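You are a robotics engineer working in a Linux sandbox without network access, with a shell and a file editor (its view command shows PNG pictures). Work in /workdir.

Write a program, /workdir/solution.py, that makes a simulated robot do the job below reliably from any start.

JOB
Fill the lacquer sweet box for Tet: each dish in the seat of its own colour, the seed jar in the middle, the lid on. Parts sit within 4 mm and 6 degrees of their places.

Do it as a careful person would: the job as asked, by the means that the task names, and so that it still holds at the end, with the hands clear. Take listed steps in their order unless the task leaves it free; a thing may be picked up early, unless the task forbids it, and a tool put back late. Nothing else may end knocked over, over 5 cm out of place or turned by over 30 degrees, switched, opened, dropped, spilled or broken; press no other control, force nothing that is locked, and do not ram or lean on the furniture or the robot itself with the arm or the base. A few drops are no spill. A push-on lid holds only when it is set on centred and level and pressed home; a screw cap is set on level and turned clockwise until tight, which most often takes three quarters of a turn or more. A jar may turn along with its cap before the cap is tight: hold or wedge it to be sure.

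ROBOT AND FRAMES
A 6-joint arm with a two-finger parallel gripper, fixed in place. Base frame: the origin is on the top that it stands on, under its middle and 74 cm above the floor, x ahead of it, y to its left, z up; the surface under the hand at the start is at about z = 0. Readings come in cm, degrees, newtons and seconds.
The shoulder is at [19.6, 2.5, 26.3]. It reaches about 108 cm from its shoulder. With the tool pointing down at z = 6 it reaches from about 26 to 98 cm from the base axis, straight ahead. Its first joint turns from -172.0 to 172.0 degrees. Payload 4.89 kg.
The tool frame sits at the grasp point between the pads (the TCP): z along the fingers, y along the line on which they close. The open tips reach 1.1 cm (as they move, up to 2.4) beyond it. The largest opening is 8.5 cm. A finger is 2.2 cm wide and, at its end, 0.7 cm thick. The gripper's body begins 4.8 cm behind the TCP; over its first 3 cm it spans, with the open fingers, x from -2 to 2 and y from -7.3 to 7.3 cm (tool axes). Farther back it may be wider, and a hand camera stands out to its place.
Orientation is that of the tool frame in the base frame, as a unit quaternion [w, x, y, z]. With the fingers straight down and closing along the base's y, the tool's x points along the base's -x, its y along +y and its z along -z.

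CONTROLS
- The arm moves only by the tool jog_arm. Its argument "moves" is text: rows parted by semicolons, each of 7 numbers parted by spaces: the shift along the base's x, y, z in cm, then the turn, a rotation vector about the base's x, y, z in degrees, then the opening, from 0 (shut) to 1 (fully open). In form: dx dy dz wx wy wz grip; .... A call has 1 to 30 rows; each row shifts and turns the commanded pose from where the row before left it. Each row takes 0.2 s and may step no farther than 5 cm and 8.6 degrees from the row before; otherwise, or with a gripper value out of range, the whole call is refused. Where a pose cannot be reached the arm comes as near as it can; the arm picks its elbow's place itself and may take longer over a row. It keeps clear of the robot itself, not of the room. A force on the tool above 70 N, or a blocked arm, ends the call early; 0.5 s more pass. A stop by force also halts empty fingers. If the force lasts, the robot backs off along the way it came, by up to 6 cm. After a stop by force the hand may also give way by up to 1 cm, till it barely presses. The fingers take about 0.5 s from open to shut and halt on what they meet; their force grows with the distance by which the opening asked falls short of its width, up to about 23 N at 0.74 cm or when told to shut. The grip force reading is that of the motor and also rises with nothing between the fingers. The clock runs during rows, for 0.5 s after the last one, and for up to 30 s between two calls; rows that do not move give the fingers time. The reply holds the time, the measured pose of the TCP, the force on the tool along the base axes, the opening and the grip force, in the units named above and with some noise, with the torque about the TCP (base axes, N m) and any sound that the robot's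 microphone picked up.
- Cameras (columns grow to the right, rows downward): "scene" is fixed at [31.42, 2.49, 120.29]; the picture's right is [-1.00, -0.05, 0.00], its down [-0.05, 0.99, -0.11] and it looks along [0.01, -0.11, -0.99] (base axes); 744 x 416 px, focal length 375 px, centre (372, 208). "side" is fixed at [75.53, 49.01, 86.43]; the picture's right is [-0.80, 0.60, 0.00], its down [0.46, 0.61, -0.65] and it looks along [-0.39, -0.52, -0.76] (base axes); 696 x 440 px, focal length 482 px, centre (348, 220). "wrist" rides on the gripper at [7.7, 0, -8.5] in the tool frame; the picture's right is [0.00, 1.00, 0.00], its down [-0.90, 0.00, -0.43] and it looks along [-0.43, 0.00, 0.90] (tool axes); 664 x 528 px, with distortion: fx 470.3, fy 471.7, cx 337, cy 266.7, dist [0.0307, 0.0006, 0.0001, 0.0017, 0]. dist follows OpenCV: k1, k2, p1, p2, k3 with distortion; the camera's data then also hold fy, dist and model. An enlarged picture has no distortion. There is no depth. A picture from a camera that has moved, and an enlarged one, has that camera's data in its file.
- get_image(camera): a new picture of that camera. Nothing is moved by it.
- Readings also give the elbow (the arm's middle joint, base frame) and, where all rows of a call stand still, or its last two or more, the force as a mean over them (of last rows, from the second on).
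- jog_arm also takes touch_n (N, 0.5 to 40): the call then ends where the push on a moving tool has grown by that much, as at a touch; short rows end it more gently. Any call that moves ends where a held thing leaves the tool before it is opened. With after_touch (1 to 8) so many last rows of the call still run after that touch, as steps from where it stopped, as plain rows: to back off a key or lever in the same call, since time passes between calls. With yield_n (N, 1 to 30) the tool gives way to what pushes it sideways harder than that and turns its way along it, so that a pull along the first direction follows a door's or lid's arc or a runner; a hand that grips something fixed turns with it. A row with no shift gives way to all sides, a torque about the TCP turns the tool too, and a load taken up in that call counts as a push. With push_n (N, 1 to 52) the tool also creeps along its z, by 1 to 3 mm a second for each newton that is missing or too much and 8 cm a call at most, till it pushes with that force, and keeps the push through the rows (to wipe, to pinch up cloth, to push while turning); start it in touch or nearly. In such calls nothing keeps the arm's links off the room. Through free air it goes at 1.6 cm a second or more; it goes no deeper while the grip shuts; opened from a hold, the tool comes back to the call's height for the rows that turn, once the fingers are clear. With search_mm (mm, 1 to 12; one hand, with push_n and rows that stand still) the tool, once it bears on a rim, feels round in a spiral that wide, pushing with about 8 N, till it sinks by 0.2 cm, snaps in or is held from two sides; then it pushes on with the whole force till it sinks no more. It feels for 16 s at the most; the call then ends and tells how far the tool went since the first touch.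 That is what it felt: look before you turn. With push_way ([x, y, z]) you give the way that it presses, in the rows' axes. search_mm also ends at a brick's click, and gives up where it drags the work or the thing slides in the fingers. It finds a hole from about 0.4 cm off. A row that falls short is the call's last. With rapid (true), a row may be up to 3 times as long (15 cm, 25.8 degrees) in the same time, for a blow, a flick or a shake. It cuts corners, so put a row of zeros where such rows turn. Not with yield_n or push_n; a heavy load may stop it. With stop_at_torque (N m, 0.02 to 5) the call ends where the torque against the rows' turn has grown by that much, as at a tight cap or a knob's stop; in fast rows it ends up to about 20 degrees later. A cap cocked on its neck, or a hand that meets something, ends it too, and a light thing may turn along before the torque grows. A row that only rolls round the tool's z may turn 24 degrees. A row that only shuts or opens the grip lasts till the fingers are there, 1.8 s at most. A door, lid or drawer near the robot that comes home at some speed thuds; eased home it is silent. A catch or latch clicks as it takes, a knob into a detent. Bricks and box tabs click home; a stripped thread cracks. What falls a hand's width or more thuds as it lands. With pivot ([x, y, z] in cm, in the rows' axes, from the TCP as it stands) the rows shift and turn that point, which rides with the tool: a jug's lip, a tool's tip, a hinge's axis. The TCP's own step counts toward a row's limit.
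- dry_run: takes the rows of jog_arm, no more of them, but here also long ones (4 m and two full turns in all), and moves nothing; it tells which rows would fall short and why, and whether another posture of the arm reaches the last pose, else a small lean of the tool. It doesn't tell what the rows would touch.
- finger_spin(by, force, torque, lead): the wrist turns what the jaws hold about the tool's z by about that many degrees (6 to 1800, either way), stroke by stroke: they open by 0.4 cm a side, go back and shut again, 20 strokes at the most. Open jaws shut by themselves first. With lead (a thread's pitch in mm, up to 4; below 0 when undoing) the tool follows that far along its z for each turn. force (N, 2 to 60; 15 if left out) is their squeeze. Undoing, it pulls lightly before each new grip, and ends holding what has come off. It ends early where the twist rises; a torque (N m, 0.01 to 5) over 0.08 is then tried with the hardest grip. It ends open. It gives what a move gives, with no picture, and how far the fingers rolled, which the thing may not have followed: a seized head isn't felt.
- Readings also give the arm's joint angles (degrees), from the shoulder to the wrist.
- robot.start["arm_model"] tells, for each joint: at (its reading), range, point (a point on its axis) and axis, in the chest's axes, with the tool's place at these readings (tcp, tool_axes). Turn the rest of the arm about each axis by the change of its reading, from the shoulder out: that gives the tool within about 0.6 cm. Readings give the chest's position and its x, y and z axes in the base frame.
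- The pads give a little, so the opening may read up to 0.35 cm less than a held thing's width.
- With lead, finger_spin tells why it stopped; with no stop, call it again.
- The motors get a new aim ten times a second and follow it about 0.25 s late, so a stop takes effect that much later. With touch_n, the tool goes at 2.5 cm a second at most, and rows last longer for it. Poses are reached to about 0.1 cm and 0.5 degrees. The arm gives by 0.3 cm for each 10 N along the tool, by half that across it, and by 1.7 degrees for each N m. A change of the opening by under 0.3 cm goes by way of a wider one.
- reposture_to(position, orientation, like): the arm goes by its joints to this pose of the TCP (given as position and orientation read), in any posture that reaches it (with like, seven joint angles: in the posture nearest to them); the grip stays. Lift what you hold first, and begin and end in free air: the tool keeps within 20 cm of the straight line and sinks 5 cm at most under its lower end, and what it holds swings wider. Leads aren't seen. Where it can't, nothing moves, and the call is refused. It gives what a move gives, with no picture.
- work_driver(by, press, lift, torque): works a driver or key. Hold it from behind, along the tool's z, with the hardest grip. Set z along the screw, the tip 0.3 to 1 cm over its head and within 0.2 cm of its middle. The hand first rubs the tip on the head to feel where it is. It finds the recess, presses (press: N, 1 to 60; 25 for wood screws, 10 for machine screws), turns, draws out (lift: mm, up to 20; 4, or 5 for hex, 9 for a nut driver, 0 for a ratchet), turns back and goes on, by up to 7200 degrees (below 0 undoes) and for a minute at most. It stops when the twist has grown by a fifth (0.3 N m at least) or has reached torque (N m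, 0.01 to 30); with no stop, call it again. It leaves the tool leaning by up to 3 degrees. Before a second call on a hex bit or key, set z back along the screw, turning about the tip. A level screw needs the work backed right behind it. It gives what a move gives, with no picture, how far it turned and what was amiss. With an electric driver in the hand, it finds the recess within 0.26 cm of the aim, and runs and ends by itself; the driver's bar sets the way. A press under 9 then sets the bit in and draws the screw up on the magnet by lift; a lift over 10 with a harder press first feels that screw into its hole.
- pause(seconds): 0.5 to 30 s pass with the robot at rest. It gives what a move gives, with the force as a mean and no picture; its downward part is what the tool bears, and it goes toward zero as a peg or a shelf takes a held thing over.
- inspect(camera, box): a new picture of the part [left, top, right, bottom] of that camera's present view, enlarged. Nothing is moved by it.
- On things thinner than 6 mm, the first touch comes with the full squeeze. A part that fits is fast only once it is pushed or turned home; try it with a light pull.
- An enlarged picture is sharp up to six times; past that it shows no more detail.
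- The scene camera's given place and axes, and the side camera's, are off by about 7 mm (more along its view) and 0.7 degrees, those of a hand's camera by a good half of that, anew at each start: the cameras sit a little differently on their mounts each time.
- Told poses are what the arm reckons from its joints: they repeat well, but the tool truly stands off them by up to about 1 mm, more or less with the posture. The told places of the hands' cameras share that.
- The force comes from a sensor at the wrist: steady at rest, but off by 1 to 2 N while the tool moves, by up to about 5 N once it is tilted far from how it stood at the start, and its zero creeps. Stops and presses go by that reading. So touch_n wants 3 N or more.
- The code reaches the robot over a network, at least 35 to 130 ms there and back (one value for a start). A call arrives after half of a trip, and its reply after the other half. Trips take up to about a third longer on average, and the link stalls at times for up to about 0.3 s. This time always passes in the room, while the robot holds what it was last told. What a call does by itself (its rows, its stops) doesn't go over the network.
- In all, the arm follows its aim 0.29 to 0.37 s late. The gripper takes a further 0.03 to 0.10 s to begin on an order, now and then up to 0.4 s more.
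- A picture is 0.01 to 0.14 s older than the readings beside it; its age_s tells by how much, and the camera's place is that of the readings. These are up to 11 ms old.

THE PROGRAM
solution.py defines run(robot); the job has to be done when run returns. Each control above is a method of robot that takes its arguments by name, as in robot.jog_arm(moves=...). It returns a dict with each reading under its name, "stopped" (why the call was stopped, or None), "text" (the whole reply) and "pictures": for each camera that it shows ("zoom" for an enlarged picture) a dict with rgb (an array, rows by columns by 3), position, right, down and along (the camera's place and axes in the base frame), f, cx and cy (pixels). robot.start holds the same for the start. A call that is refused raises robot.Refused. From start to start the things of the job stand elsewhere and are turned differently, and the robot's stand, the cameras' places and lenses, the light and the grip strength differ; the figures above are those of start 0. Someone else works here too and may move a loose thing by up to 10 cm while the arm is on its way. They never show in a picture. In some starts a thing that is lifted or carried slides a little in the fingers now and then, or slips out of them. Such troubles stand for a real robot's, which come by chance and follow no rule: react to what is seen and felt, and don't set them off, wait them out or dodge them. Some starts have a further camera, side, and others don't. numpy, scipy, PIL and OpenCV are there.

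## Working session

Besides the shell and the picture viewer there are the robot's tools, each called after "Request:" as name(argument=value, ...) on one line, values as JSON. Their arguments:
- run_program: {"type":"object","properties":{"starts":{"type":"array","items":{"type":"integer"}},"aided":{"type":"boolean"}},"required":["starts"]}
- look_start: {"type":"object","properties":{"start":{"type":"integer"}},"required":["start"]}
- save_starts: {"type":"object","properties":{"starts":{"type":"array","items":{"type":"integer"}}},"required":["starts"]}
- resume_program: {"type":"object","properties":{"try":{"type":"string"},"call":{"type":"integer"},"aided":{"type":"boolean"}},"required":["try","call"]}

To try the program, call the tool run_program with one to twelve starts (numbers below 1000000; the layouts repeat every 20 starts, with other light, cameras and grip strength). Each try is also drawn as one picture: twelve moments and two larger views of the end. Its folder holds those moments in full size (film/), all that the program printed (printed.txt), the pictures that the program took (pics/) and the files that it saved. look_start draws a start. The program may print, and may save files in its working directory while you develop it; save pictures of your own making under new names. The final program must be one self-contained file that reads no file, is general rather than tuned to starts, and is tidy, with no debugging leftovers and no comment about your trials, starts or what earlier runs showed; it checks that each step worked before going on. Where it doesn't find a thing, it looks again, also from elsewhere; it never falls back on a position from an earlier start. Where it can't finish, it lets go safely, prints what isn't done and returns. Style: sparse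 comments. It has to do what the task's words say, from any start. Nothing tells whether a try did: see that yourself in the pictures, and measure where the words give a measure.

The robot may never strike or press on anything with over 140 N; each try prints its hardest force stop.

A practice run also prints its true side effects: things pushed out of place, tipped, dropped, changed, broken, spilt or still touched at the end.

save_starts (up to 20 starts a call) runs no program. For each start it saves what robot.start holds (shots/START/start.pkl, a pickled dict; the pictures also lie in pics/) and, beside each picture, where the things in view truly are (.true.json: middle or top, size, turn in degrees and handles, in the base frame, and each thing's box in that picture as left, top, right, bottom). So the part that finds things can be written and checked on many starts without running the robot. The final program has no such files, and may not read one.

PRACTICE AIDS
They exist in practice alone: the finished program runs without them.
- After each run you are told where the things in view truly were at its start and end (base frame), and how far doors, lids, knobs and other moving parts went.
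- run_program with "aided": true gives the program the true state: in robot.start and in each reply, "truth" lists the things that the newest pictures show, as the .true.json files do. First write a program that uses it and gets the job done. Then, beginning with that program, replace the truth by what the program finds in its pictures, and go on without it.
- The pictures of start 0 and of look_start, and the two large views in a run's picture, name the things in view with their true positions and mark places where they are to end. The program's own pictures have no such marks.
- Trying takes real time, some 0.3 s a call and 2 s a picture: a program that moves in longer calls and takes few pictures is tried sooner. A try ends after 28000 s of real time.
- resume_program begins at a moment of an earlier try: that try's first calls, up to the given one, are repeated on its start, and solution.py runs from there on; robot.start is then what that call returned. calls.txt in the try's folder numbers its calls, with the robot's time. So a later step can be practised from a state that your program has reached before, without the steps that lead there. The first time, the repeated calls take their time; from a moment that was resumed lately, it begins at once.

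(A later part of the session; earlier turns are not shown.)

View /workdir/pics/t.png

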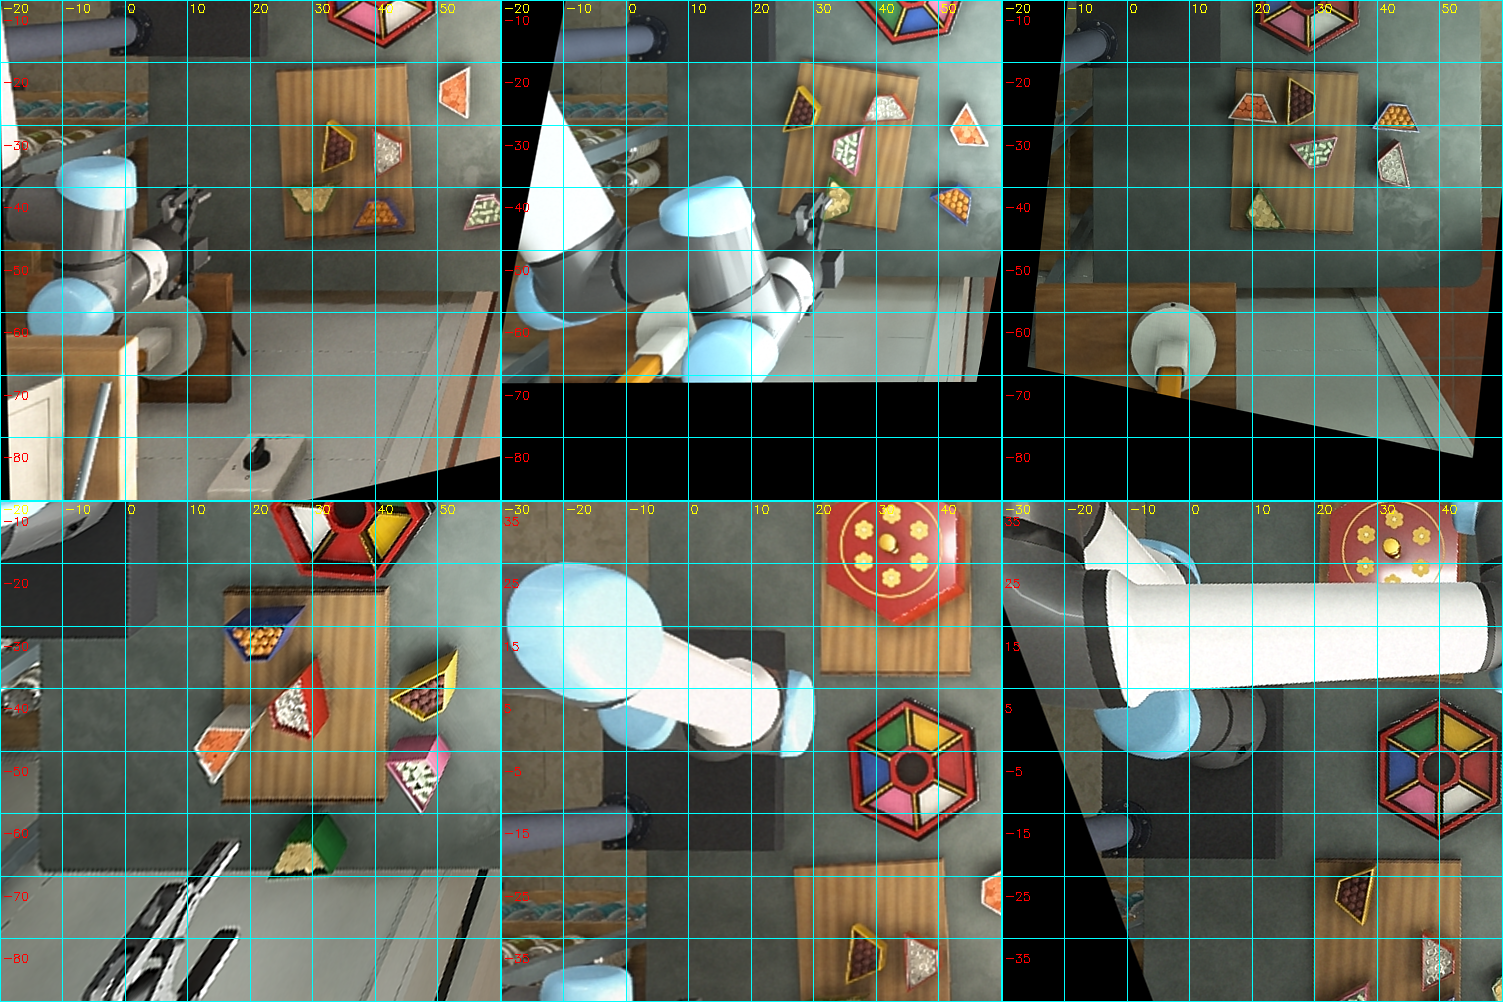

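View /workdir/pics/t2.png

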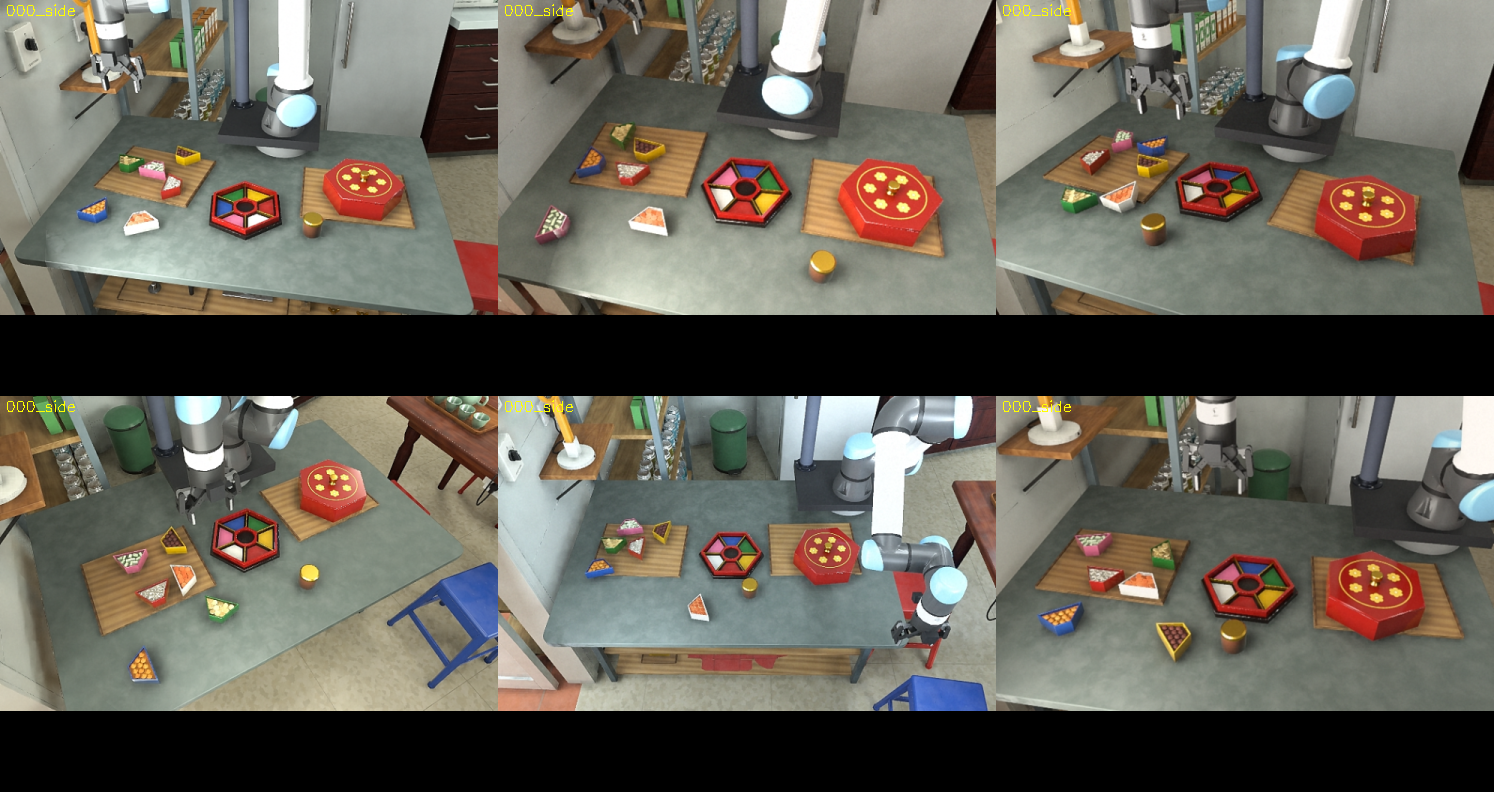

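```bash
mkdir -p /workdir/src; cd /workdir; cat > src/a_geometry.py <<'E'
"""Fill the lacquer sweet box: six dishes by colour, the seed jar, the lid. Lengths in cm."""
import itertools
from dataclasses import dataclass, field

import cv2
import numpy as np
from scipy.optimize import least_squares, linear_sum_assignment
from scipy.spatial.transform import Rotation

# ---------------------------------------------------------------- poses

UP = np.array([0.0, 0.0, 1.0])
FINGERS_DOWN = np.diag([-1.0, 1.0, -1.0])


def turn(vector):
    return Rotation.from_rotvec(vector, degrees=True).as_matrix()


def turn_vector(matrix):
    return Rotation.from_matrix(matrix).as_rotvec(degrees=True)


def pose(place=(0, 0, 0), axes=None):
    result = np.eye(4)
    result[:3, 3] = place
    if axes is not None:
        result[:3, :3] = axes
    return result


def upright(x, y, z, yaw):
    return pose((x, y, z), turn(yaw * UP))


def step_pose(step):
    return pose(step[:3], turn(step[3:]))


def pose_step(matrix):
    return np.r_[matrix[:3, 3], turn_vector(matrix[:3, :3])]


def inverse(matrix):
    return np.linalg.inv(matrix)


def apply(matrix, points):
    return np.asarray(points) @ matrix[:3, :3].T + matrix[:3, 3]


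def shifted(matrix, shift):
    return pose(shift) @ matrix


def at_height(matrix, z):
    return shifted(matrix, (z - matrix[2, 3]) * UP)


def yaw_of(matrix):
    return np.degrees(np.arctan2(matrix[1, 0] - matrix[0, 1], matrix[0, 0] + matrix[1, 1]))


def tilt_of(matrix):
    return np.degrees(np.arccos(np.clip(matrix[2, 2], -1, 1)))


def wrap(angle, period=360):
    return (angle + period / 2) % period - period / 2


def apart(a, b):
    return float(np.linalg.norm(a[:2, 3] - b[:2, 3]))


def unit(vector):
    return vector / (np.linalg.norm(vector, axis=-1, keepdims=True) + 1e-12)


def heading(angle):
    return np.stack([np.cos(np.radians(angle)), np.sin(np.radians(angle))], -1)


def lifted(points, z):
    points = np.asarray(points, float)
    return np.concatenate([points, np.full(points.shape[:-1] + (1,), z)], -1)


# ---------------------------------------------------------------- the parts

FLOOR, WALL_TOP, RING_TOP = 1.6, 3.2, 2.4
SEAT_RADIUS, DISH_WIDTH, DISH_HEIGHT, DISH_WALL = 6.25, 5.3, 3.6, 0.25
JAR_WIDTH, JAR_HEIGHT = 5.5, 5.6
LID_TOP, KNOB_TOP, KNOB_WIDTH = 6.58, 9.1, 2.8
BOARD = 0.8

ANY, BRIGHT = np.zeros(3), np.full(3, 0.58)
RED, YELLOW = np.array([0.82, -0.41, -0.41]), np.array([0.0, 0.71, -0.71])
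GOLD = np.array([0.41, 0.41, -0.82])


def hexagon(apothem):
    return apothem / np.cos(np.pi / 6) * heading(np.arange(30, 390, 60))


def circle(radius, count=24):
    return radius * heading(np.arange(count) * 360 / count)


def sector(inner, outer, gap):
    near, far = (np.array([inner, outer]) * 0.5 - gap) / np.cos(np.pi / 6)
    return np.array([(inner, -near), (outer, -far), (outer, far), (inner, near)])


def dish_outline(inset=0.0):
    return sector(3.6 + inset, 8.9 - inset, 0.25 + inset) - (SEAT_RADIUS, 0)


def spun(points, angle):
    return np.asarray(points) @ turn(angle * UP)[:2, :2].T


def prism(outline, low, high):
    """Bounding planes (normal, offset) of a convex, anticlockwise outline."""
    along = unit(np.roll(outline, -1, 0) - outline)
    out = np.c_[along[:, 1], -along[:, 0]]
    return np.vstack([np.c_[lifted(out, 0), (out * outline).sum(1)], [0, 0, 1, high], [0, 0, -1, -low]])


def placed(planes, matrix):
    normals = planes[:, :3] @ matrix[:3, :3].T
    return np.c_[normals, planes[:, 3] + normals @ matrix[:3, 3]]


class Shape:
    """Short pieces of a part's edges. A piece's colour tells what its inner side has more of."""

    def __init__(self, name, level, period, radius, top):
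        self.name, self.level, self.period, self.radius, self.top = name, level, period, radius, top
        self.middle, self.half, self.out, self.colour, self.face = np.zeros((5, 0, 3))
        self.key = np.zeros(0, bool)
        self.hollows, self.body = [], []

    def add(self, middle, half, out, colour, face=UP, key=True):
        for name, value in dict(middle=middle, half=half, out=out, colour=colour, face=face).items():
            setattr(self, name, np.vstack([getattr(self, name), np.broadcast_to(value, middle.shape)]))
        self.key = np.r_[self.key, [key] * len(middle)]

    def line(self, a, b, z, colour, length, foot=False):
        along = lifted(unit(b - a), 0)
        span = np.linalg.norm(b - a) - 0.5
        count = max(1, round(span / length))
        out = np.cross(along, UP)
        middle = lifted(a, z) + along * (0.25 + (np.arange(count)[:, None] + 0.5) * span / count)
        self.add(middle, along * span / count / 2, out, colour, out if foot else UP, key=not foot)

    def loop(self, outline, z, colour, length, foot=False):
        for a, b in zip(outline, np.roll(outline, -1, 0)):
            self.line(a, b, z, colour, length, foot)

    def arc(self, centre, radius, angles, z, colour, length):
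        out = lifted(heading(angles), 0)
        self.add(lifted(centre, z) + radius * out, np.cross(UP, out) * length / 2, out, colour)


def make_box():
    box = Shape("box", RING_TOP, 60, 12.3, WALL_TOP)
    box.loop(hexagon(9.7), WALL_TOP, RED, 1.3)
    box.loop(hexagon(9.0), WALL_TOP, -RED, 1.3)
    box.loop(hexagon(3.5), RING_TOP, RED, 1.0)
    box.arc((0, 0), 2.81, np.arange(0, 360, 20), RING_TOP, -RED, 0.4)
    box.hollows.append(prism(hexagon(3.55), 0, RING_TOP - 0.06))
    divider = np.array([(4.1, -0.15), (10.0, -0.15), (10.0, 0.15), (4.1, 0.15)])
    for angle in range(0, 360, 60):
        box.loop(spun(sector(4.1, 8.42, 0.74), angle), FLOOR + 0.04, BRIGHT, 1.3)
        corners = spun(divider, angle + 30)
        box.line(corners[0], corners[1], RING_TOP, GOLD, 1.4)
        box.line(corners[2], corners[3], RING_TOP, GOLD, 1.4)
        box.hollows += [prism(corners, 0, RING_TOP - 0.06),
                        prism(spun(sector(8.95, 9.7, 0), angle), 0, WALL_TOP - 0.06)]
    box.body = [prism(hexagon(9.8), 0, WALL_TOP)]
    box.trace = [hexagon(9.7), hexagon(9.0), hexagon(3.5), circle(2.8)]
    box.trace += [spun(sector(3.8, 8.7, 0.45), angle) for angle in range(0, 360, 60)]
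    return box


def make_dish():
    dish = Shape("dish", DISH_HEIGHT, 360, 5.6, DISH_HEIGHT)
    dish.loop(dish_outline(), DISH_HEIGHT, ANY, 1.0)
    dish.loop(dish_outline(DISH_WALL), DISH_HEIGHT, ANY, 1.0)
    dish.loop(dish_outline(), 0.0, ANY, 1.5, foot=True)
    dish.body = [prism(dish_outline(-0.08), 0, DISH_HEIGHT + 0.05)]
    dish.trace = [dish_outline(DISH_WALL / 2)]
    return dish


def make_jar():
    jar = Shape("jar", JAR_HEIGHT - 0.15, 0, 2.8, JAR_HEIGHT)
    jar.arc((0, 0), 2.75, np.arange(0, 360, 10), JAR_HEIGHT - 0.3, GOLD, 0.3)
    jar.arc((0, 0), 2.4, np.arange(5, 360, 10), JAR_HEIGHT, ANY, 0.3)
    jar.body = [prism(circle(2.85, 12), 0, JAR_HEIGHT)]
    jar.trace = [circle(2.65)]
    return jar


def make_lid():
    lid = Shape("lid", LID_TOP, 60, 12.1, KNOB_TOP)
    lid.loop(hexagon(10.36), LID_TOP - 0.15, RED, 1.5)
    lid.arc((0, 0), 8.19, np.arange(0, 360, 7.5), LID_TOP, YELLOW, 0.6)
    lid.arc((0, 0), 7.95, np.arange(0, 360, 7.5), LID_TOP, -YELLOW, 0.6)
    corners = np.arange(30, 390, 60)
    for flower, petal in itertools.product(corners, corners):
        centre = 5.1 * heading(flower) + 0.94 * heading(petal)
        lid.arc(centre, 0.555, petal + np.array([-45, 0, 45]), LID_TOP, YELLOW, 0.12)
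    lid.hollows = [prism(circle(1.55, 12), LID_TOP + 0.1, KNOB_TOP)]
    lid.body = [prism(hexagon(10.5), 0, LID_TOP)] + lid.hollows
    lid.trace = [hexagon(10.4), circle(8.07, 60)] + [circle(1.4) + 5.1 * heading(a) for a in corners]
    return lid


BOX, DISH, JAR, LID = make_box(), make_dish(), make_jar(), make_lid()


def tip_reach(opening):
    return float(np.interp(opening, [0, 3.4, 5.5, 6.8, 8.5], [2.41, 2.35, 2.02, 1.75, 1.13]))


def finger_bodies(opening):
    pad, tip = opening / 2 - 0.08, tip_reach(opening) + 0.1
    outline = np.array([(pad, -5), (8.5, -5), (pad + 2.0, tip - 2.2), (pad + 1.0, tip), (pad, tip)])
    return [placed(prism(outline, -1.25, 1.25), pose(axes=np.array([[0, 0, s], [s, 0, 0], [0, 1, 0]])))
            for s in (1, -1)]

E
cat > src/b_vision.py <<'E'

# ---------------------------------------------------------------- pictures

CAMERA_ON_TOOL = pose((7.68, 0, -8.42), turn((0, -25.47, 0)) @ turn(90 * UP))


class View:
    """A picture and its camera; mount corrects the camera's given place."""

    def __init__(self, picture, mount=np.eye(4), opening=None):
        self.rgb = cv2.GaussianBlur(picture["rgb"].astype(np.float32), (0, 0), 0.7)
        self.given = pose(picture["position"], Rotation.from_matrix(
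            np.array([picture["right"], picture["down"], picture["along"]]).T).as_matrix())
        self.focal = np.array([picture["f"], picture.get("fy", picture["f"])])
        self.centre = np.array([picture["cx"], picture["cy"]]) - 0.5
        self.dist = picture.get("dist", np.zeros(5))
        self.camera = self.given @ mount
        self.hand, self.fingers = None, []
        if opening is not None:
            self.hand = self.given @ inverse(CAMERA_ON_TOOL)
            self.fingers = [placed(body, self.hand) for body in finger_bodies(opening)]

    @property
    def eye(self):
        return self.camera[:3, 3]

    def project(self, points, camera=None):
        local = apply(inverse(self.camera if camera is None else camera), points)
        depth = np.maximum(local[..., 2], 1e-3)
        x, y = np.clip(local[..., 0] / depth, -3, 3), np.clip(local[..., 1] / depth, -3, 3)
        k1, k2, p1, p2, k3 = self.dist
        r = x * x + y * y
        grow = 1 + r * (k1 + r * (k2 + r * k3))
        bent = np.stack([x * grow + 2 * p1 * x * y + p2 * (r + 2 * x * x),
                         y * grow + 2 * p2 * x * y + p1 * (r + 2 * y * y)], -1)
        return bent * self.focal + self.centre

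    def pixel_size(self, point):
        return float((point - self.eye) @ self.camera[:3, 2] / self.focal[0])

    def inside(self, pixels, margin=3):
        return ((pixels > margin) & (pixels < np.array(self.rgb.shape[1::-1]) - 1 - margin)).all(-1)

    def sees(self, points, bodies=()):
        seen = self.inside(self.project(points))
        for planes in [*self.fingers, *bodies]:
            room = planes[:, 3] - planes[:, :3] @ self.eye
            rate = (points - self.eye) @ planes[:, :3].T + 1e-9
            enter = np.where(rate < 0, room / rate, 0).max(-1)
            leave = np.where(rate > 0, room / rate, 1).min(-1)
            seen &= enter >= np.minimum(leave, 1)
        return seen

    def sample(self, pixels):
        grid = pixels.reshape(-1, pixels.shape[-2], 2).astype(np.float32)
        colours = cv2.remap(self.rgb, grid, None, cv2.INTER_LINEAR, borderMode=cv2.BORDER_REPLICATE)
        return colours.reshape(pixels.shape[:-1] + (3,))

    def colours(self, points, bodies=()):
        points = points[self.sees(points, bodies)]
        return self.sample(self.project(points)) if len(points) else np.zeros((0, 3))


def search(view, shape, centre, half, base=BOARD / 2, count=6):
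    """Poses of the shape's outline that best match the edge directions, seen from above."""
    size = max(0.15, shape.radius / 36, half / 260)
    level = base + shape.level
    ticks = np.arange(-half - shape.radius, half + shape.radius, size)
    grid = lifted(np.stack(np.meshgrid(centre[0] + ticks, centre[1] + ticks), -1), level)
    pixels = view.project(grid)
    pixel = max(view.pixel_size(lifted(centre, level)), 0.02)
    smooth = cv2.GaussianBlur(view.rgb, (0, 0), max(0.1, 0.4 * size / pixel))
    flat = np.sqrt(cv2.remap(smooth, pixels.astype(np.float32), None, cv2.INTER_LINEAR) + 8)
    valid = view.sees(grid) if view.fingers else view.inside(pixels)
    valid = cv2.erode(valid.astype(np.uint8), np.ones((3, 3), np.uint8))[..., None]
    gx, gy = (cv2.Sobel(flat, cv2.CV_32F, *order) / 8 * valid for order in ((1, 0), (0, 1)))
    xx, yy, xy = (cv2.GaussianBlur(m.sum(-1), (0, 0), 0.9) for m in (gx * gx, gy * gy, gx * gy))
    energy = xx + yy + 0.06
    channels = [cv2.GaussianBlur(m / energy, (0, 0), 0.7) for m in (xx - yy, 2 * xy)]

    points, angles = [], []
    for outline in shape.trace:
        for a, b in zip(outline, np.roll(outline, -1, 0)):
            n = int(np.linalg.norm(b - a) / size * 2) + 1
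            points += list(a + (b - a) * (np.arange(n)[:, None] + 0.5) / n)
            angles += [np.arctan2(b[0] - a[0], a[1] - b[1])] * n
    reach = int(shape.radius / size) + 2
    best, best_yaw = np.full(energy.shape, -1.0, np.float32), np.zeros(energy.shape)
    for yaw in np.arange(0, shape.period or 1, 4 if shape.period == 360 else 3):
        cells = np.round(spun(points, yaw) / size).astype(int) + reach
        doubled = 2 * (np.array(angles) + np.radians(yaw))
        score = 0
        for channel, weights in zip(channels, (np.cos(doubled), np.sin(doubled))):
            kernel = np.zeros((2 * reach + 1,) * 2, np.float32)
            np.add.at(kernel, (cells[:, 1], cells[:, 0]), weights / len(weights))
            score = score + cv2.filter2D(channel, -1, kernel, borderType=cv2.BORDER_CONSTANT)
        best_yaw[score > best] = yaw
        best = np.maximum(best, score)
    best[np.linalg.norm(grid[..., :2] - centre[:2], axis=-1) > half] = -1
    found = []
    while len(found) < count and best.max() > 0.22:
        row, column = np.unravel_index(best.argmax(), best.shape)
        found.append((float(best.max()), upright(*grid[row, column, :2], base, best_yaw[row, column])))
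        cv2.circle(best, (int(column), int(row)), int(0.35 * shape.radius / size), -1, -1)
    return found


class Profiles:
    """Edge strength across each visible piece of a shape, and how the pieces move with its pose."""
    STEP = 0.25

    def __init__(self, view, shape, matrix, reach, bodies):
        axes = matrix[:3, :3]
        middle, half = apply(matrix, shape.middle), shape.half @ axes.T
        bodies = [*bodies, *(placed(planes, matrix) for planes in shape.hollows)]
        facing = (unit(view.eye - middle) * (shape.face @ axes.T)).sum(1)
        seen = (facing > 0.12) & view.sees(middle + half, bodies) & view.sees(middle - half, bodies)
        self.key, self.count = shape.key[seen], int(seen.sum())
        if not self.count:
            return
        middle, half, local = middle[seen], half[seen], shape.middle[seen]
        along = view.project(middle[:, None] + half[:, None] * np.linspace(-1, 1, 9)[:, None])
        normal = unit(along[:, -1] - along[:, 0])[:, ::-1] * (1, -1)
        outward = view.project(middle + 0.01 * shape.out[seen] @ axes.T) - along[:, 4]
        normal *= np.sign((outward * normal).sum(1))[:, None]
        self.slope = np.stack([((view.project(apply(matrix @ step_pose(step), local)) - along[:, 4])
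                                * normal).sum(1) / 0.01 for step in 0.01 * np.eye(6)], 1)
        self.zero = int(np.ceil(reach / self.STEP))
        offsets = np.arange(-self.zero - 2, self.zero + 3) * self.STEP
        colours = view.sample(along[:, :, None] + normal[:, None, None] * offsets[:, None])
        colours = np.sqrt(colours.reshape(self.count, 9, -1, 3).mean(1) + 8)
        change, colour = colours[:, :-4] - colours[:, 4:], shape.colour[seen]
        self.strength = np.where(colour.any(1)[:, None], np.maximum((change * colour[:, None]).sum(-1), 0),
                                 np.linalg.norm(change, axis=-1))

    def score(self, steps, blur):
        merit = np.sqrt(self.strength + 0.1).astype(np.float32)
        merit = cv2.GaussianBlur(merit, (2 * int(3 * blur / self.STEP) + 1, 1), blur / self.STEP)
        index = np.round(steps @ self.slope.T / self.STEP).astype(int) + self.zero
        valid = (index >= 0) & (index < merit.shape[1])
        values = merit[np.arange(self.count), np.clip(index, 0, merit.shape[1] - 1)]
        return (np.where(valid, values, merit.min(1)) * np.where(self.key, 1, 0.6)).sum(1)

    def peaks(self):
        """Offset and weight of the strongest edge near each piece."""
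        s = self.strength
        offsets = (np.arange(1, s.shape[1] - 1) - self.zero) * self.STEP
        is_peak = (s[:, 1:-1] > s[:, :-2]) & (s[:, 1:-1] >= s[:, 2:])
        merit = np.where(is_peak, s[:, 1:-1] * np.exp(-offsets ** 2 / 4), 0)
        rows, best = np.arange(self.count), merit.argmax(1)
        a, b, c = s[rows, best], s[rows, best + 1], s[rows, best + 2]
        offset = offsets[best] + self.STEP * np.clip(0.5 * (a - c) / np.minimum(a - 2 * b + c, -1e-6), -1, 1)
        weight = np.where(merit[rows, best] > 0.12, b * b / (b * b + 0.15), 0)
        return offset, weight * np.where(self.key, 1, 0.5)


@dataclass
class Fit:
    pose: np.ndarray
    support: float = 0.0    # share of the visible edge pieces that lie on an edge in the picture
    seen: float = 0.0       # share of the pieces that are in view


def fit(views, shape, start, spread, bodies=(), carriers=None):
    """Fit a shape's edges to pictures. spread: how far (cm, degrees; own axes) it may be from start.

    With carriers, start and the result are relative to these frames, one for each view."""
    spread = np.asarray(spread, float) + 1e-6
    carriers = carriers or [np.eye(4)] * len(views)
    random = np.random.default_rng(0)
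    matrix = start

    def profiles(reach):
        every = (Profiles(view, shape, carrier @ matrix, reach, bodies) for view, carrier in zip(views, carriers))
        return [p for p in every if p.count]

    for scale in (1.0, 0.4):
        measured = profiles(0)
        if not measured:
            return Fit(start)
        width = max(np.percentile(np.linalg.norm(p.slope * spread * scale, axis=1), 80) for p in measured)
        measured = profiles(min(2.5 * width + 2, 70))
        gone = pose_step(inverse(start) @ matrix)
        weight = 0.004 * sum(p.count for p in measured)
        mean, cover = np.zeros(6), np.diag((spread * scale) ** 2)
        for blur in np.geomspace(max(min(width / 5, 2.5), 0.5), 0.5, 8):
            steps = np.vstack([mean, mean + random.standard_normal((700, 6)) @ np.linalg.cholesky(cover).T])
            score = sum(p.score(steps, blur) for p in measured) - weight * (((gone + steps) / spread) ** 2).sum(1)
            elite = steps[np.argsort(-score)[:35]]
            mean, cover = elite[:8].mean(0), 1.3 * np.cov(elite.T) + np.diag((0.01 * spread) ** 2)
        matrix = matrix @ step_pose(mean)

    for _ in range(3):
        measured = profiles(2.5)
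        if not measured:
            return Fit(start)
        slope = np.vstack([p.slope for p in measured])
        offset, weight = np.hstack([p.peaks() for p in measured])
        gone, step = pose_step(inverse(start) @ matrix), np.zeros(6)
        for _ in range(6):
            trust = weight / (1 + ((offset - slope @ step) / 0.5) ** 2)
            step = np.linalg.solve(slope.T * trust @ slope + np.diag(spread ** -2),
                                   slope.T * trust @ offset - gone / spread ** 2)
        matrix = matrix @ step_pose(step)
    key = np.concatenate([p.key for p in measured])
    good = weight * (np.abs(offset - slope @ step) < 1.0)
    return Fit(matrix, float(good[key].sum() / max(key.sum(), 1)), key.sum() / shape.key.sum() / len(views))

E
cat > dev.py <<'E'
import pickle, json, glob, time, sys
exec(''.join(open(f).read() for f in sorted(glob.glob('/workdir/src/[a-c]_*.py'))))
np.set_printoptions(precision=2,suppress=True,linewidth=200)
def truth_pose(t):
    c=t['centre'];z=c[2]-t['size'][2]/2
    return upright(c[0],c[1],z,t['yaw']-90)
def shape_of(n): return DISH if 'dish' in n else BOX if 'sweet box' in n else JAR if 'jar' in n else LID if 'lid' in n else None
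def draw(im,view,shape,m,col=(255,255,0)):
    for a,b,f in zip(apply(m,shape.middle-shape.half*.6),apply(m,shape.middle+shape.half*.6),shape.face@m[:3,:3].T):
        if (view.eye-a)@f>0: cv2.line(im,*[tuple(np.round(view.project(q)*16).astype(int).tolist()) for q in (a,b)],col,1,cv2.LINE_AA,4)
def bgr(view): return np.ascontiguousarray(np.clip(view.rgb,0,255).astype(np.uint8)[:,:,::-1])
def start(s):
    d=pickle.load(open(f'/workdir/shots/{s}/start.pkl','rb'));T={}
    for f in glob.glob(f'/workdir/shots/{s}/pics/*.true.json'):
        for t in json.load(open(f))['things']: T[t['name']]=t
    return d,T
E
cat > t1.py <<'E'
from dev import *
for s in range(20):
    d,T=start(s)
    for cam in ('scene','side'):
        v=View(d['pictures'][cam]);out=f'{s} {cam:5}'
        c=np.array(T['lacquer sweet box']['centre'][:2])
        t0=time.time()
        for sh,n in ((BOX,2),(LID,2),(JAR,3),(DISH,8)):
            out+=' | '+sh.name
            for sc,m in search(v,sh,c,65,count=n):
                e=[(apart(m,truth_pose(t)),k) for k,t in T.items() if shape_of(k) is sh];e,k=min(e)
                ok=e<3.5 and (sh is not DISH or abs(wrap(yaw_of(m)-yaw_of(truth_pose(T[k]))))<15)
                out+=' %d%s'%(sc*100,'*' if ok else '?' if e<3.5 else '')
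        print(out,'%.1fs'%(time.time()-t0))
E
python3 t1.py
```

```text
0 scene | box 64* 27 | lid 66* 36 | jar 88* 86 78* | dish 81* 77 76* 76 74 73 71* 71* 2.8s
0 side  | box 76* 42 | lid 83* 41 | jar 90 84* 76 | dish 80* 79 76 74 74 72* 72 71 2.8s
1 scene | box 79* 26 | lid 44* 38 | jar 90 81* 75 | dish 83 83 82 81 81 81 78* 76* 2.9s
1 side  | box 76* 31 | lid 69* 41 | jar 84 79* 74 | dish 79* 77 77 76 76 75* 73 72* 2.9s
2 scene | box 35 31* | lid 80* 29 | jar 88* 76* 70* | dish 81* 81* 80 78 77* 70* 66 64* 2.8s
2 side  | box 70* 24 | lid 36 24 | jar 89 83* 74 | dish 82 80 80 79* 78* 77 77 76* 2.8s
3 scene | box 73* 38 | lid 80* 37 | jar 90 87* 77 | dish 82 81* 81 81* 81 76 74 74* 2.9s
3 side  | box 75* 35 | lid 80* 44 | jar 88 78* 76 | dish 82* 82* 77 76 73 73 72* 71 2.8s
4 scene | box 62* 31 | lid 47* 30 | jar 88 84* 76 | dish 83 82 80* 80 78* 75* 72* 72 2.8s
4 side  | box 76* 27 | lid 58* 40 | jar 85 73 73* | dish 80* 80 79* 78 76 76 76* 74 3.0s
5 scene | box 76 33 | lid 79 36 | jar 86 85* 71 | dish 81 79 78 78 78 75 72 72 2.9s
5 side  | box 72* 32 | lid 79* 35 | jar 88 85* 73 | dish 83* 82 82 81* 78 77 74 71* 2.9s
6 scene | box 48* 34 | lid 79* 29 | jar 89 81* 75* | dish 79* 77 77* 76 76 75* 71* 68* 3.0s
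6 side  | box 74* 29 | lid 42 25* | jar 84 79* 73* | dish 83* 82* 79 76 76 75* 74 72* 3.3s
7 scene | box 65* 26 | lid 38* 30 | jar 90 89* 78 | dish 82* 81 80 79* 79 78 74* 74* 3.0s
7 side  | box 77* 42 | lid 83* 41 | jar 91 84* 75 | dish 81 80 79 78 78 76 74* 73* 3.1s
8 scene | box 79* 38 | lid 82* 40 | jar 90 88* 79 | dish 83 83 82* 82 82 81 81 76* 3.3s
8 side  | box 74* 38 | lid 78* 41 | jar 84 76* 73 | dish 78 76 76 75* 74 72* 72* 69 3.2s
9 scene | box 75* 27 | lid 36 29* | jar 87* 83 76* | dish 84* 81* 80 80 80 78 73* 71 3.0s
9 side  | box 76* 28 | lid 46* 38 | jar 84* 83 69 | dish 81* 81* 80 79 77 77 74 74* 3.2s
10 scene | box 38* 34 | lid 80* 30 | jar 87* 74* 70* | dish 82 81* 81 77* 74* 69* 66 65* 3.1s
10 side  | box 72* 29 | lid 66* 38 | jar 88 78* 72 | dish 82* 78 77 77* 76 76* 76 75* 3.1s
11 scene | box 78* 33 | lid 79* 39 | jar 91 88* 77 | dish 82 81 81 79 79 77 73* 69* 3.2s
11 side  | box 77* 41 | lid 83* 41 | jar 89 81* 78 | dish 83* 81 79 78 78 77 71* 71 3.4s
12 scene | box 46* 34 | lid 70* 32 | jar 87* 87 76* | dish 83 79 79 74* 71* 71* 69 68* 3.3s
12 side  | box 77* 32 | lid 77* 39 | jar 88 85* 74* | dish 82* 81 80 79 78* 77 77* 76 3.1s
13 scene | box 80* 30 | lid 56* 37 | jar 89 85* 75* | dish 84 84 84 84 82 82 81* 77* 3.1s
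13 side  | box 77* 32 | lid 75* 38 | jar 87 80* 73* | dish 80 80* 78 77 77 76 76 75* 3.4s
14 scene | box 77* 32 | lid 77* 38 | jar 90 83* 76 | dish 81* 80 80 80 79 78 75 75* 3.3s
14 side  | box 77* 34 | lid 77* 37 | jar 89 83* 78 | dish 80 79* 79 78 77 75 73 73* 3.3s
15 scene | box 71* 34 | lid 81* 33 | jar 90 84* 79 | dish 83 81* 81 80 79 77* 74* 72 3.2s
15 side  | box 70* 40 | lid 80* 45 | jar 83* 81 76* | dish 76 74 71* 71 69 68 64* 62* 3.2s
16 scene | box 79* 28 | lid 43* 38 | jar 91 81* 77 | dish 84 84 84 83 83 83 80* 80* 3.2s
16 side  | box 75* 37 | lid 79* 36 | jar 88 79* 73 | dish 80* 79 79* 77* 77 76 75* 74 3.3s
17 scene | box 33* 29 | lid 61* 27 | jar 82* 72* 65* | dish 81* 80* 79 75* 72 70* 66* 66 3.4s
17 side  | box 74* 30 | lid 66* 39 | jar 87 79* 72 | dish 81* 80* 80 79 77 76 76 74 3.3s
18 scene | box 75* 44 | lid 83* 42 | jar 90 81* 79 | dish 80 80 78 78 78 77* 76* 76* 3.5s
18 side  | box 70* 38 | lid 76* 44 | jar 83 81* 68 | dish 80* 76* 75 75 73 73* 71* 68 3.4s
19 scene | box 76* 34 | lid 80* 36 | jar 91 88* 79 | dish 83* 83 80 79 79 78 77 75* 3.4s
19 side  | box 76* 42 | lid 81* 39 | jar 89 82* 79 | dish 80* 79 78 77 76 76 72* 71* 3.7s
```

```bash
cd /workdir; cat > t1.py <<'E'
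from dev import *
for s in range(20):
    d,T=start(s);out=f'{s:2}'
    for cam in ('scene','side'):
        v=View(d['pictures'][cam])
        c=np.array(T['lacquer sweet box']['centre'][:2])
        for sh,n in ((BOX,'lacquer sweet box'),(LID,'lacquer lid')):
            out+=' | '+sh.name
            for sc,m in search(v,sh,c,65,count=2,base=0 if sh is BOX else .8):
                f=fit([v],sh,m,(.6,.6,.5,1,1,3));t=truth_pose(T[n])
                e=f.pose[:2,3]-t[:2,3]
                out+=' %.2f/%.1f'%(f.support,f.seen)+('(%.1f %.1f %.1f)'%(*e,wrap(yaw_of(f.pose)-yaw_of(t),60)) if apart(f.pose,t)<8 else '')
    print(out)
E
python3 t1.py
```

```text
 0 | box 0.42/1.0(0.8 0.3 -0.5) 0.11/1.0 | lid 0.32/1.0(1.0 0.3 0.2) 0.08/1.0 | box 0.50/0.9(-0.3 -0.5 0.5) 0.15/1.0 | lid 0.41/1.0(-0.8 -0.8 0.8) 0.11/1.0
 1 | box 0.57/1.0(1.3 -1.3 -0.5) 0.05/1.0 | lid 0.34/1.0(1.4 -1.4 -0.1) 0.14/1.0 | box 0.55/0.9(0.0 -0.7 0.3) 0.17/0.8 | lid 0.31/1.0(-0.7 -0.3 0.5) 0.11/1.0
 2 | box 0.20/1.0 0.32/1.0(1.7 0.0 0.3) | lid 0.33/1.0(1.3 -0.1 0.2) 0.13/1.0(1.8 -3.9 10.1) | box 0.45/0.9(0.2 -0.4 0.1) 0.13/0.9 | lid 0.08/1.0 0.00/1.0
 3 | box 0.50/1.0(0.9 0.2 -0.4) 0.19/1.0 | lid 0.38/1.0(0.7 0.6 -0.4) 0.08/1.0 | box 0.52/0.9(0.9 -0.4 0.1) 0.12/0.9 | lid 0.40/1.0(0.9 -0.8 -0.4) 0.10/1.0
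 4 | box 0.45/1.0(0.1 -0.9 0.1) 0.16/1.0 | lid 0.24/1.0(-0.1 -0.9 -0.3) 0.10/1.0(-2.8 -4.6 5.1) | box 0.45/0.9(1.4 -0.0 -0.4) 0.10/0.9(-1.7 -6.7 27.2) | lid 0.25/1.0(1.4 -0.0 0.2) 0.09/1.0
 5 | box 0.46/1.0(1.1 3.6 -0.4) 0.14/1.0 | lid 0.22/1.0(1.1 3.5 0.3) 0.10/1.0 | box 0.42/1.0(1.3 -0.3 -0.9) 0.16/0.9 | lid 0.31/1.0(0.9 0.5 -1.0) 0.06/1.0
 6 | box 0.37/1.0(-0.2 -0.1 0.6) 0.21/1.0 | lid 0.38/1.0(-0.3 0.4 0.3) 0.17/1.0(-5.1 1.6 1.8) | box 0.50/0.9(-0.3 -0.3 0.4) 0.09/0.9(-3.1 -7.0 28.1) | lid 0.10/1.0 0.14/1.0(-0.7 -0.3 3.9)
 7 | box 0.51/1.0(-0.7 -0.4 0.6) 0.07/1.0 | lid 0.18/1.0(-1.1 -0.3 0.8) 0.07/1.0 | box 0.49/0.9(0.0 -0.2 0.9) 0.17/1.0 | lid 0.39/1.0(-0.1 -0.2 0.9) 0.14/1.0
 8 | box 0.52/1.0(1.0 0.3 0.1) 0.17/1.0 | lid 0.32/1.0(0.9 -0.0 1.1) 0.07/1.0 | box 0.51/0.9(-0.1 0.6 0.2) 0.18/0.8 | lid 0.38/1.0(-0.9 1.0 0.1) 0.13/1.0
 9 | box 0.45/1.0(0.1 -1.0 0.9) 0.13/1.0 | lid 0.11/1.0 0.16/1.0(-0.0 -1.0 -1.4) | box 0.55/0.9(0.3 0.5 0.1) 0.14/1.0(2.6 -6.2 -30.0) | lid 0.27/1.0(0.3 0.5 0.1) 0.11/1.0
10 | box 0.32/1.0(-0.2 -0.1 0.1) 0.24/1.0 | lid 0.41/1.0(0.1 -0.4 -1.1) 0.16/1.0(2.1 -3.0 -4.9) | box 0.42/0.9(-1.4 1.4 -0.5) 0.12/0.8(2.5 6.6 -29.2) | lid 0.40/1.0(-1.4 2.4 -0.6) 0.22/1.0
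11 | box 0.60/1.0(-0.3 1.4 0.2) 0.16/1.0 | lid 0.32/1.0(-0.0 1.1 -0.3) 0.10/1.0 | box 0.57/0.9(-0.6 0.9 -0.1) 0.17/1.0 | lid 0.33/1.0(-0.8 0.6 0.2) 0.16/1.0
12 | box 0.33/1.0(2.8 0.2 -0.6) 0.15/1.0 | lid 0.38/1.0(3.2 0.2 -0.2) 0.13/1.0(7.3 -2.2 -4.0) | box 0.55/0.9(0.2 -1.0 -0.2) 0.19/0.9 | lid 0.37/1.0(0.5 -1.2 0.0) 0.12/1.0
13 | box 0.59/1.0(-0.5 -0.3 -0.3) 0.10/1.0(2.7 6.2 -29.4) | lid 0.40/1.0(-0.2 -0.2 -0.3) 0.07/1.0 | box 0.46/0.9(0.8 -0.3 -0.1) 0.15/0.9 | lid 0.39/1.0(1.2 -0.8 0.1) 0.09/1.0
14 | box 0.55/1.0(1.3 -1.2 -0.2) 0.17/1.0 | lid 0.39/1.0(1.5 -1.2 -0.3) 0.10/1.0 | box 0.52/0.9(0.1 0.9 -0.0) 0.22/0.9 | lid 0.40/1.0(-0.2 1.2 -0.0) 0.22/1.0
15 | box 0.59/1.0(0.3 -0.7 -0.3) 0.19/1.0 | lid 0.42/1.0(0.7 -1.0 -0.1) 0.14/1.0 | box 0.51/0.8(0.5 1.0 -0.5) 0.16/0.8 | lid 0.43/1.0(0.2 0.7 -0.7) 0.10/1.0
16 | box 0.54/1.0(0.6 1.4 -0.3) 0.13/1.0(-3.6 -4.5 -29.8) | lid 0.29/1.0(0.9 1.8 -1.3) 0.14/1.0 | box 0.48/0.9(-0.6 -0.1 0.3) 0.22/0.9 | lid 0.27/1.0(-0.7 0.4 -0.4) 0.10/1.0
17 | box 0.27/1.0(-0.6 -0.5 0.3) 0.13/1.0 | lid 0.36/1.0(-0.4 -0.5 0.0) 0.17/1.0(-0.4 4.6 0.5) | box 0.41/0.9(-1.1 0.4 0.4) 0.13/0.8 | lid 0.32/1.0(-1.6 1.4 0.3) 0.15/1.0
18 | box 0.57/0.9(-0.8 0.1 -0.5) 0.16/0.9 | lid 0.47/1.0(-1.1 0.4 -0.4) 0.12/1.0 | box 0.45/0.9(0.8 -0.9 -0.1) 0.22/0.8 | lid 0.33/1.0(0.5 -0.8 0.2) 0.11/1.0
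19 | box 0.55/1.0(-0.2 0.8 -0.3) 0.20/1.0 | lid 0.31/1.0(0.0 1.3 -1.2) 0.12/1.0 | box 0.57/0.9(-1.3 1.0 -0.1) 0.16/0.9 | lid 0.31/1.0(-1.8 1.5 -0.5) 0.09/1.0
```

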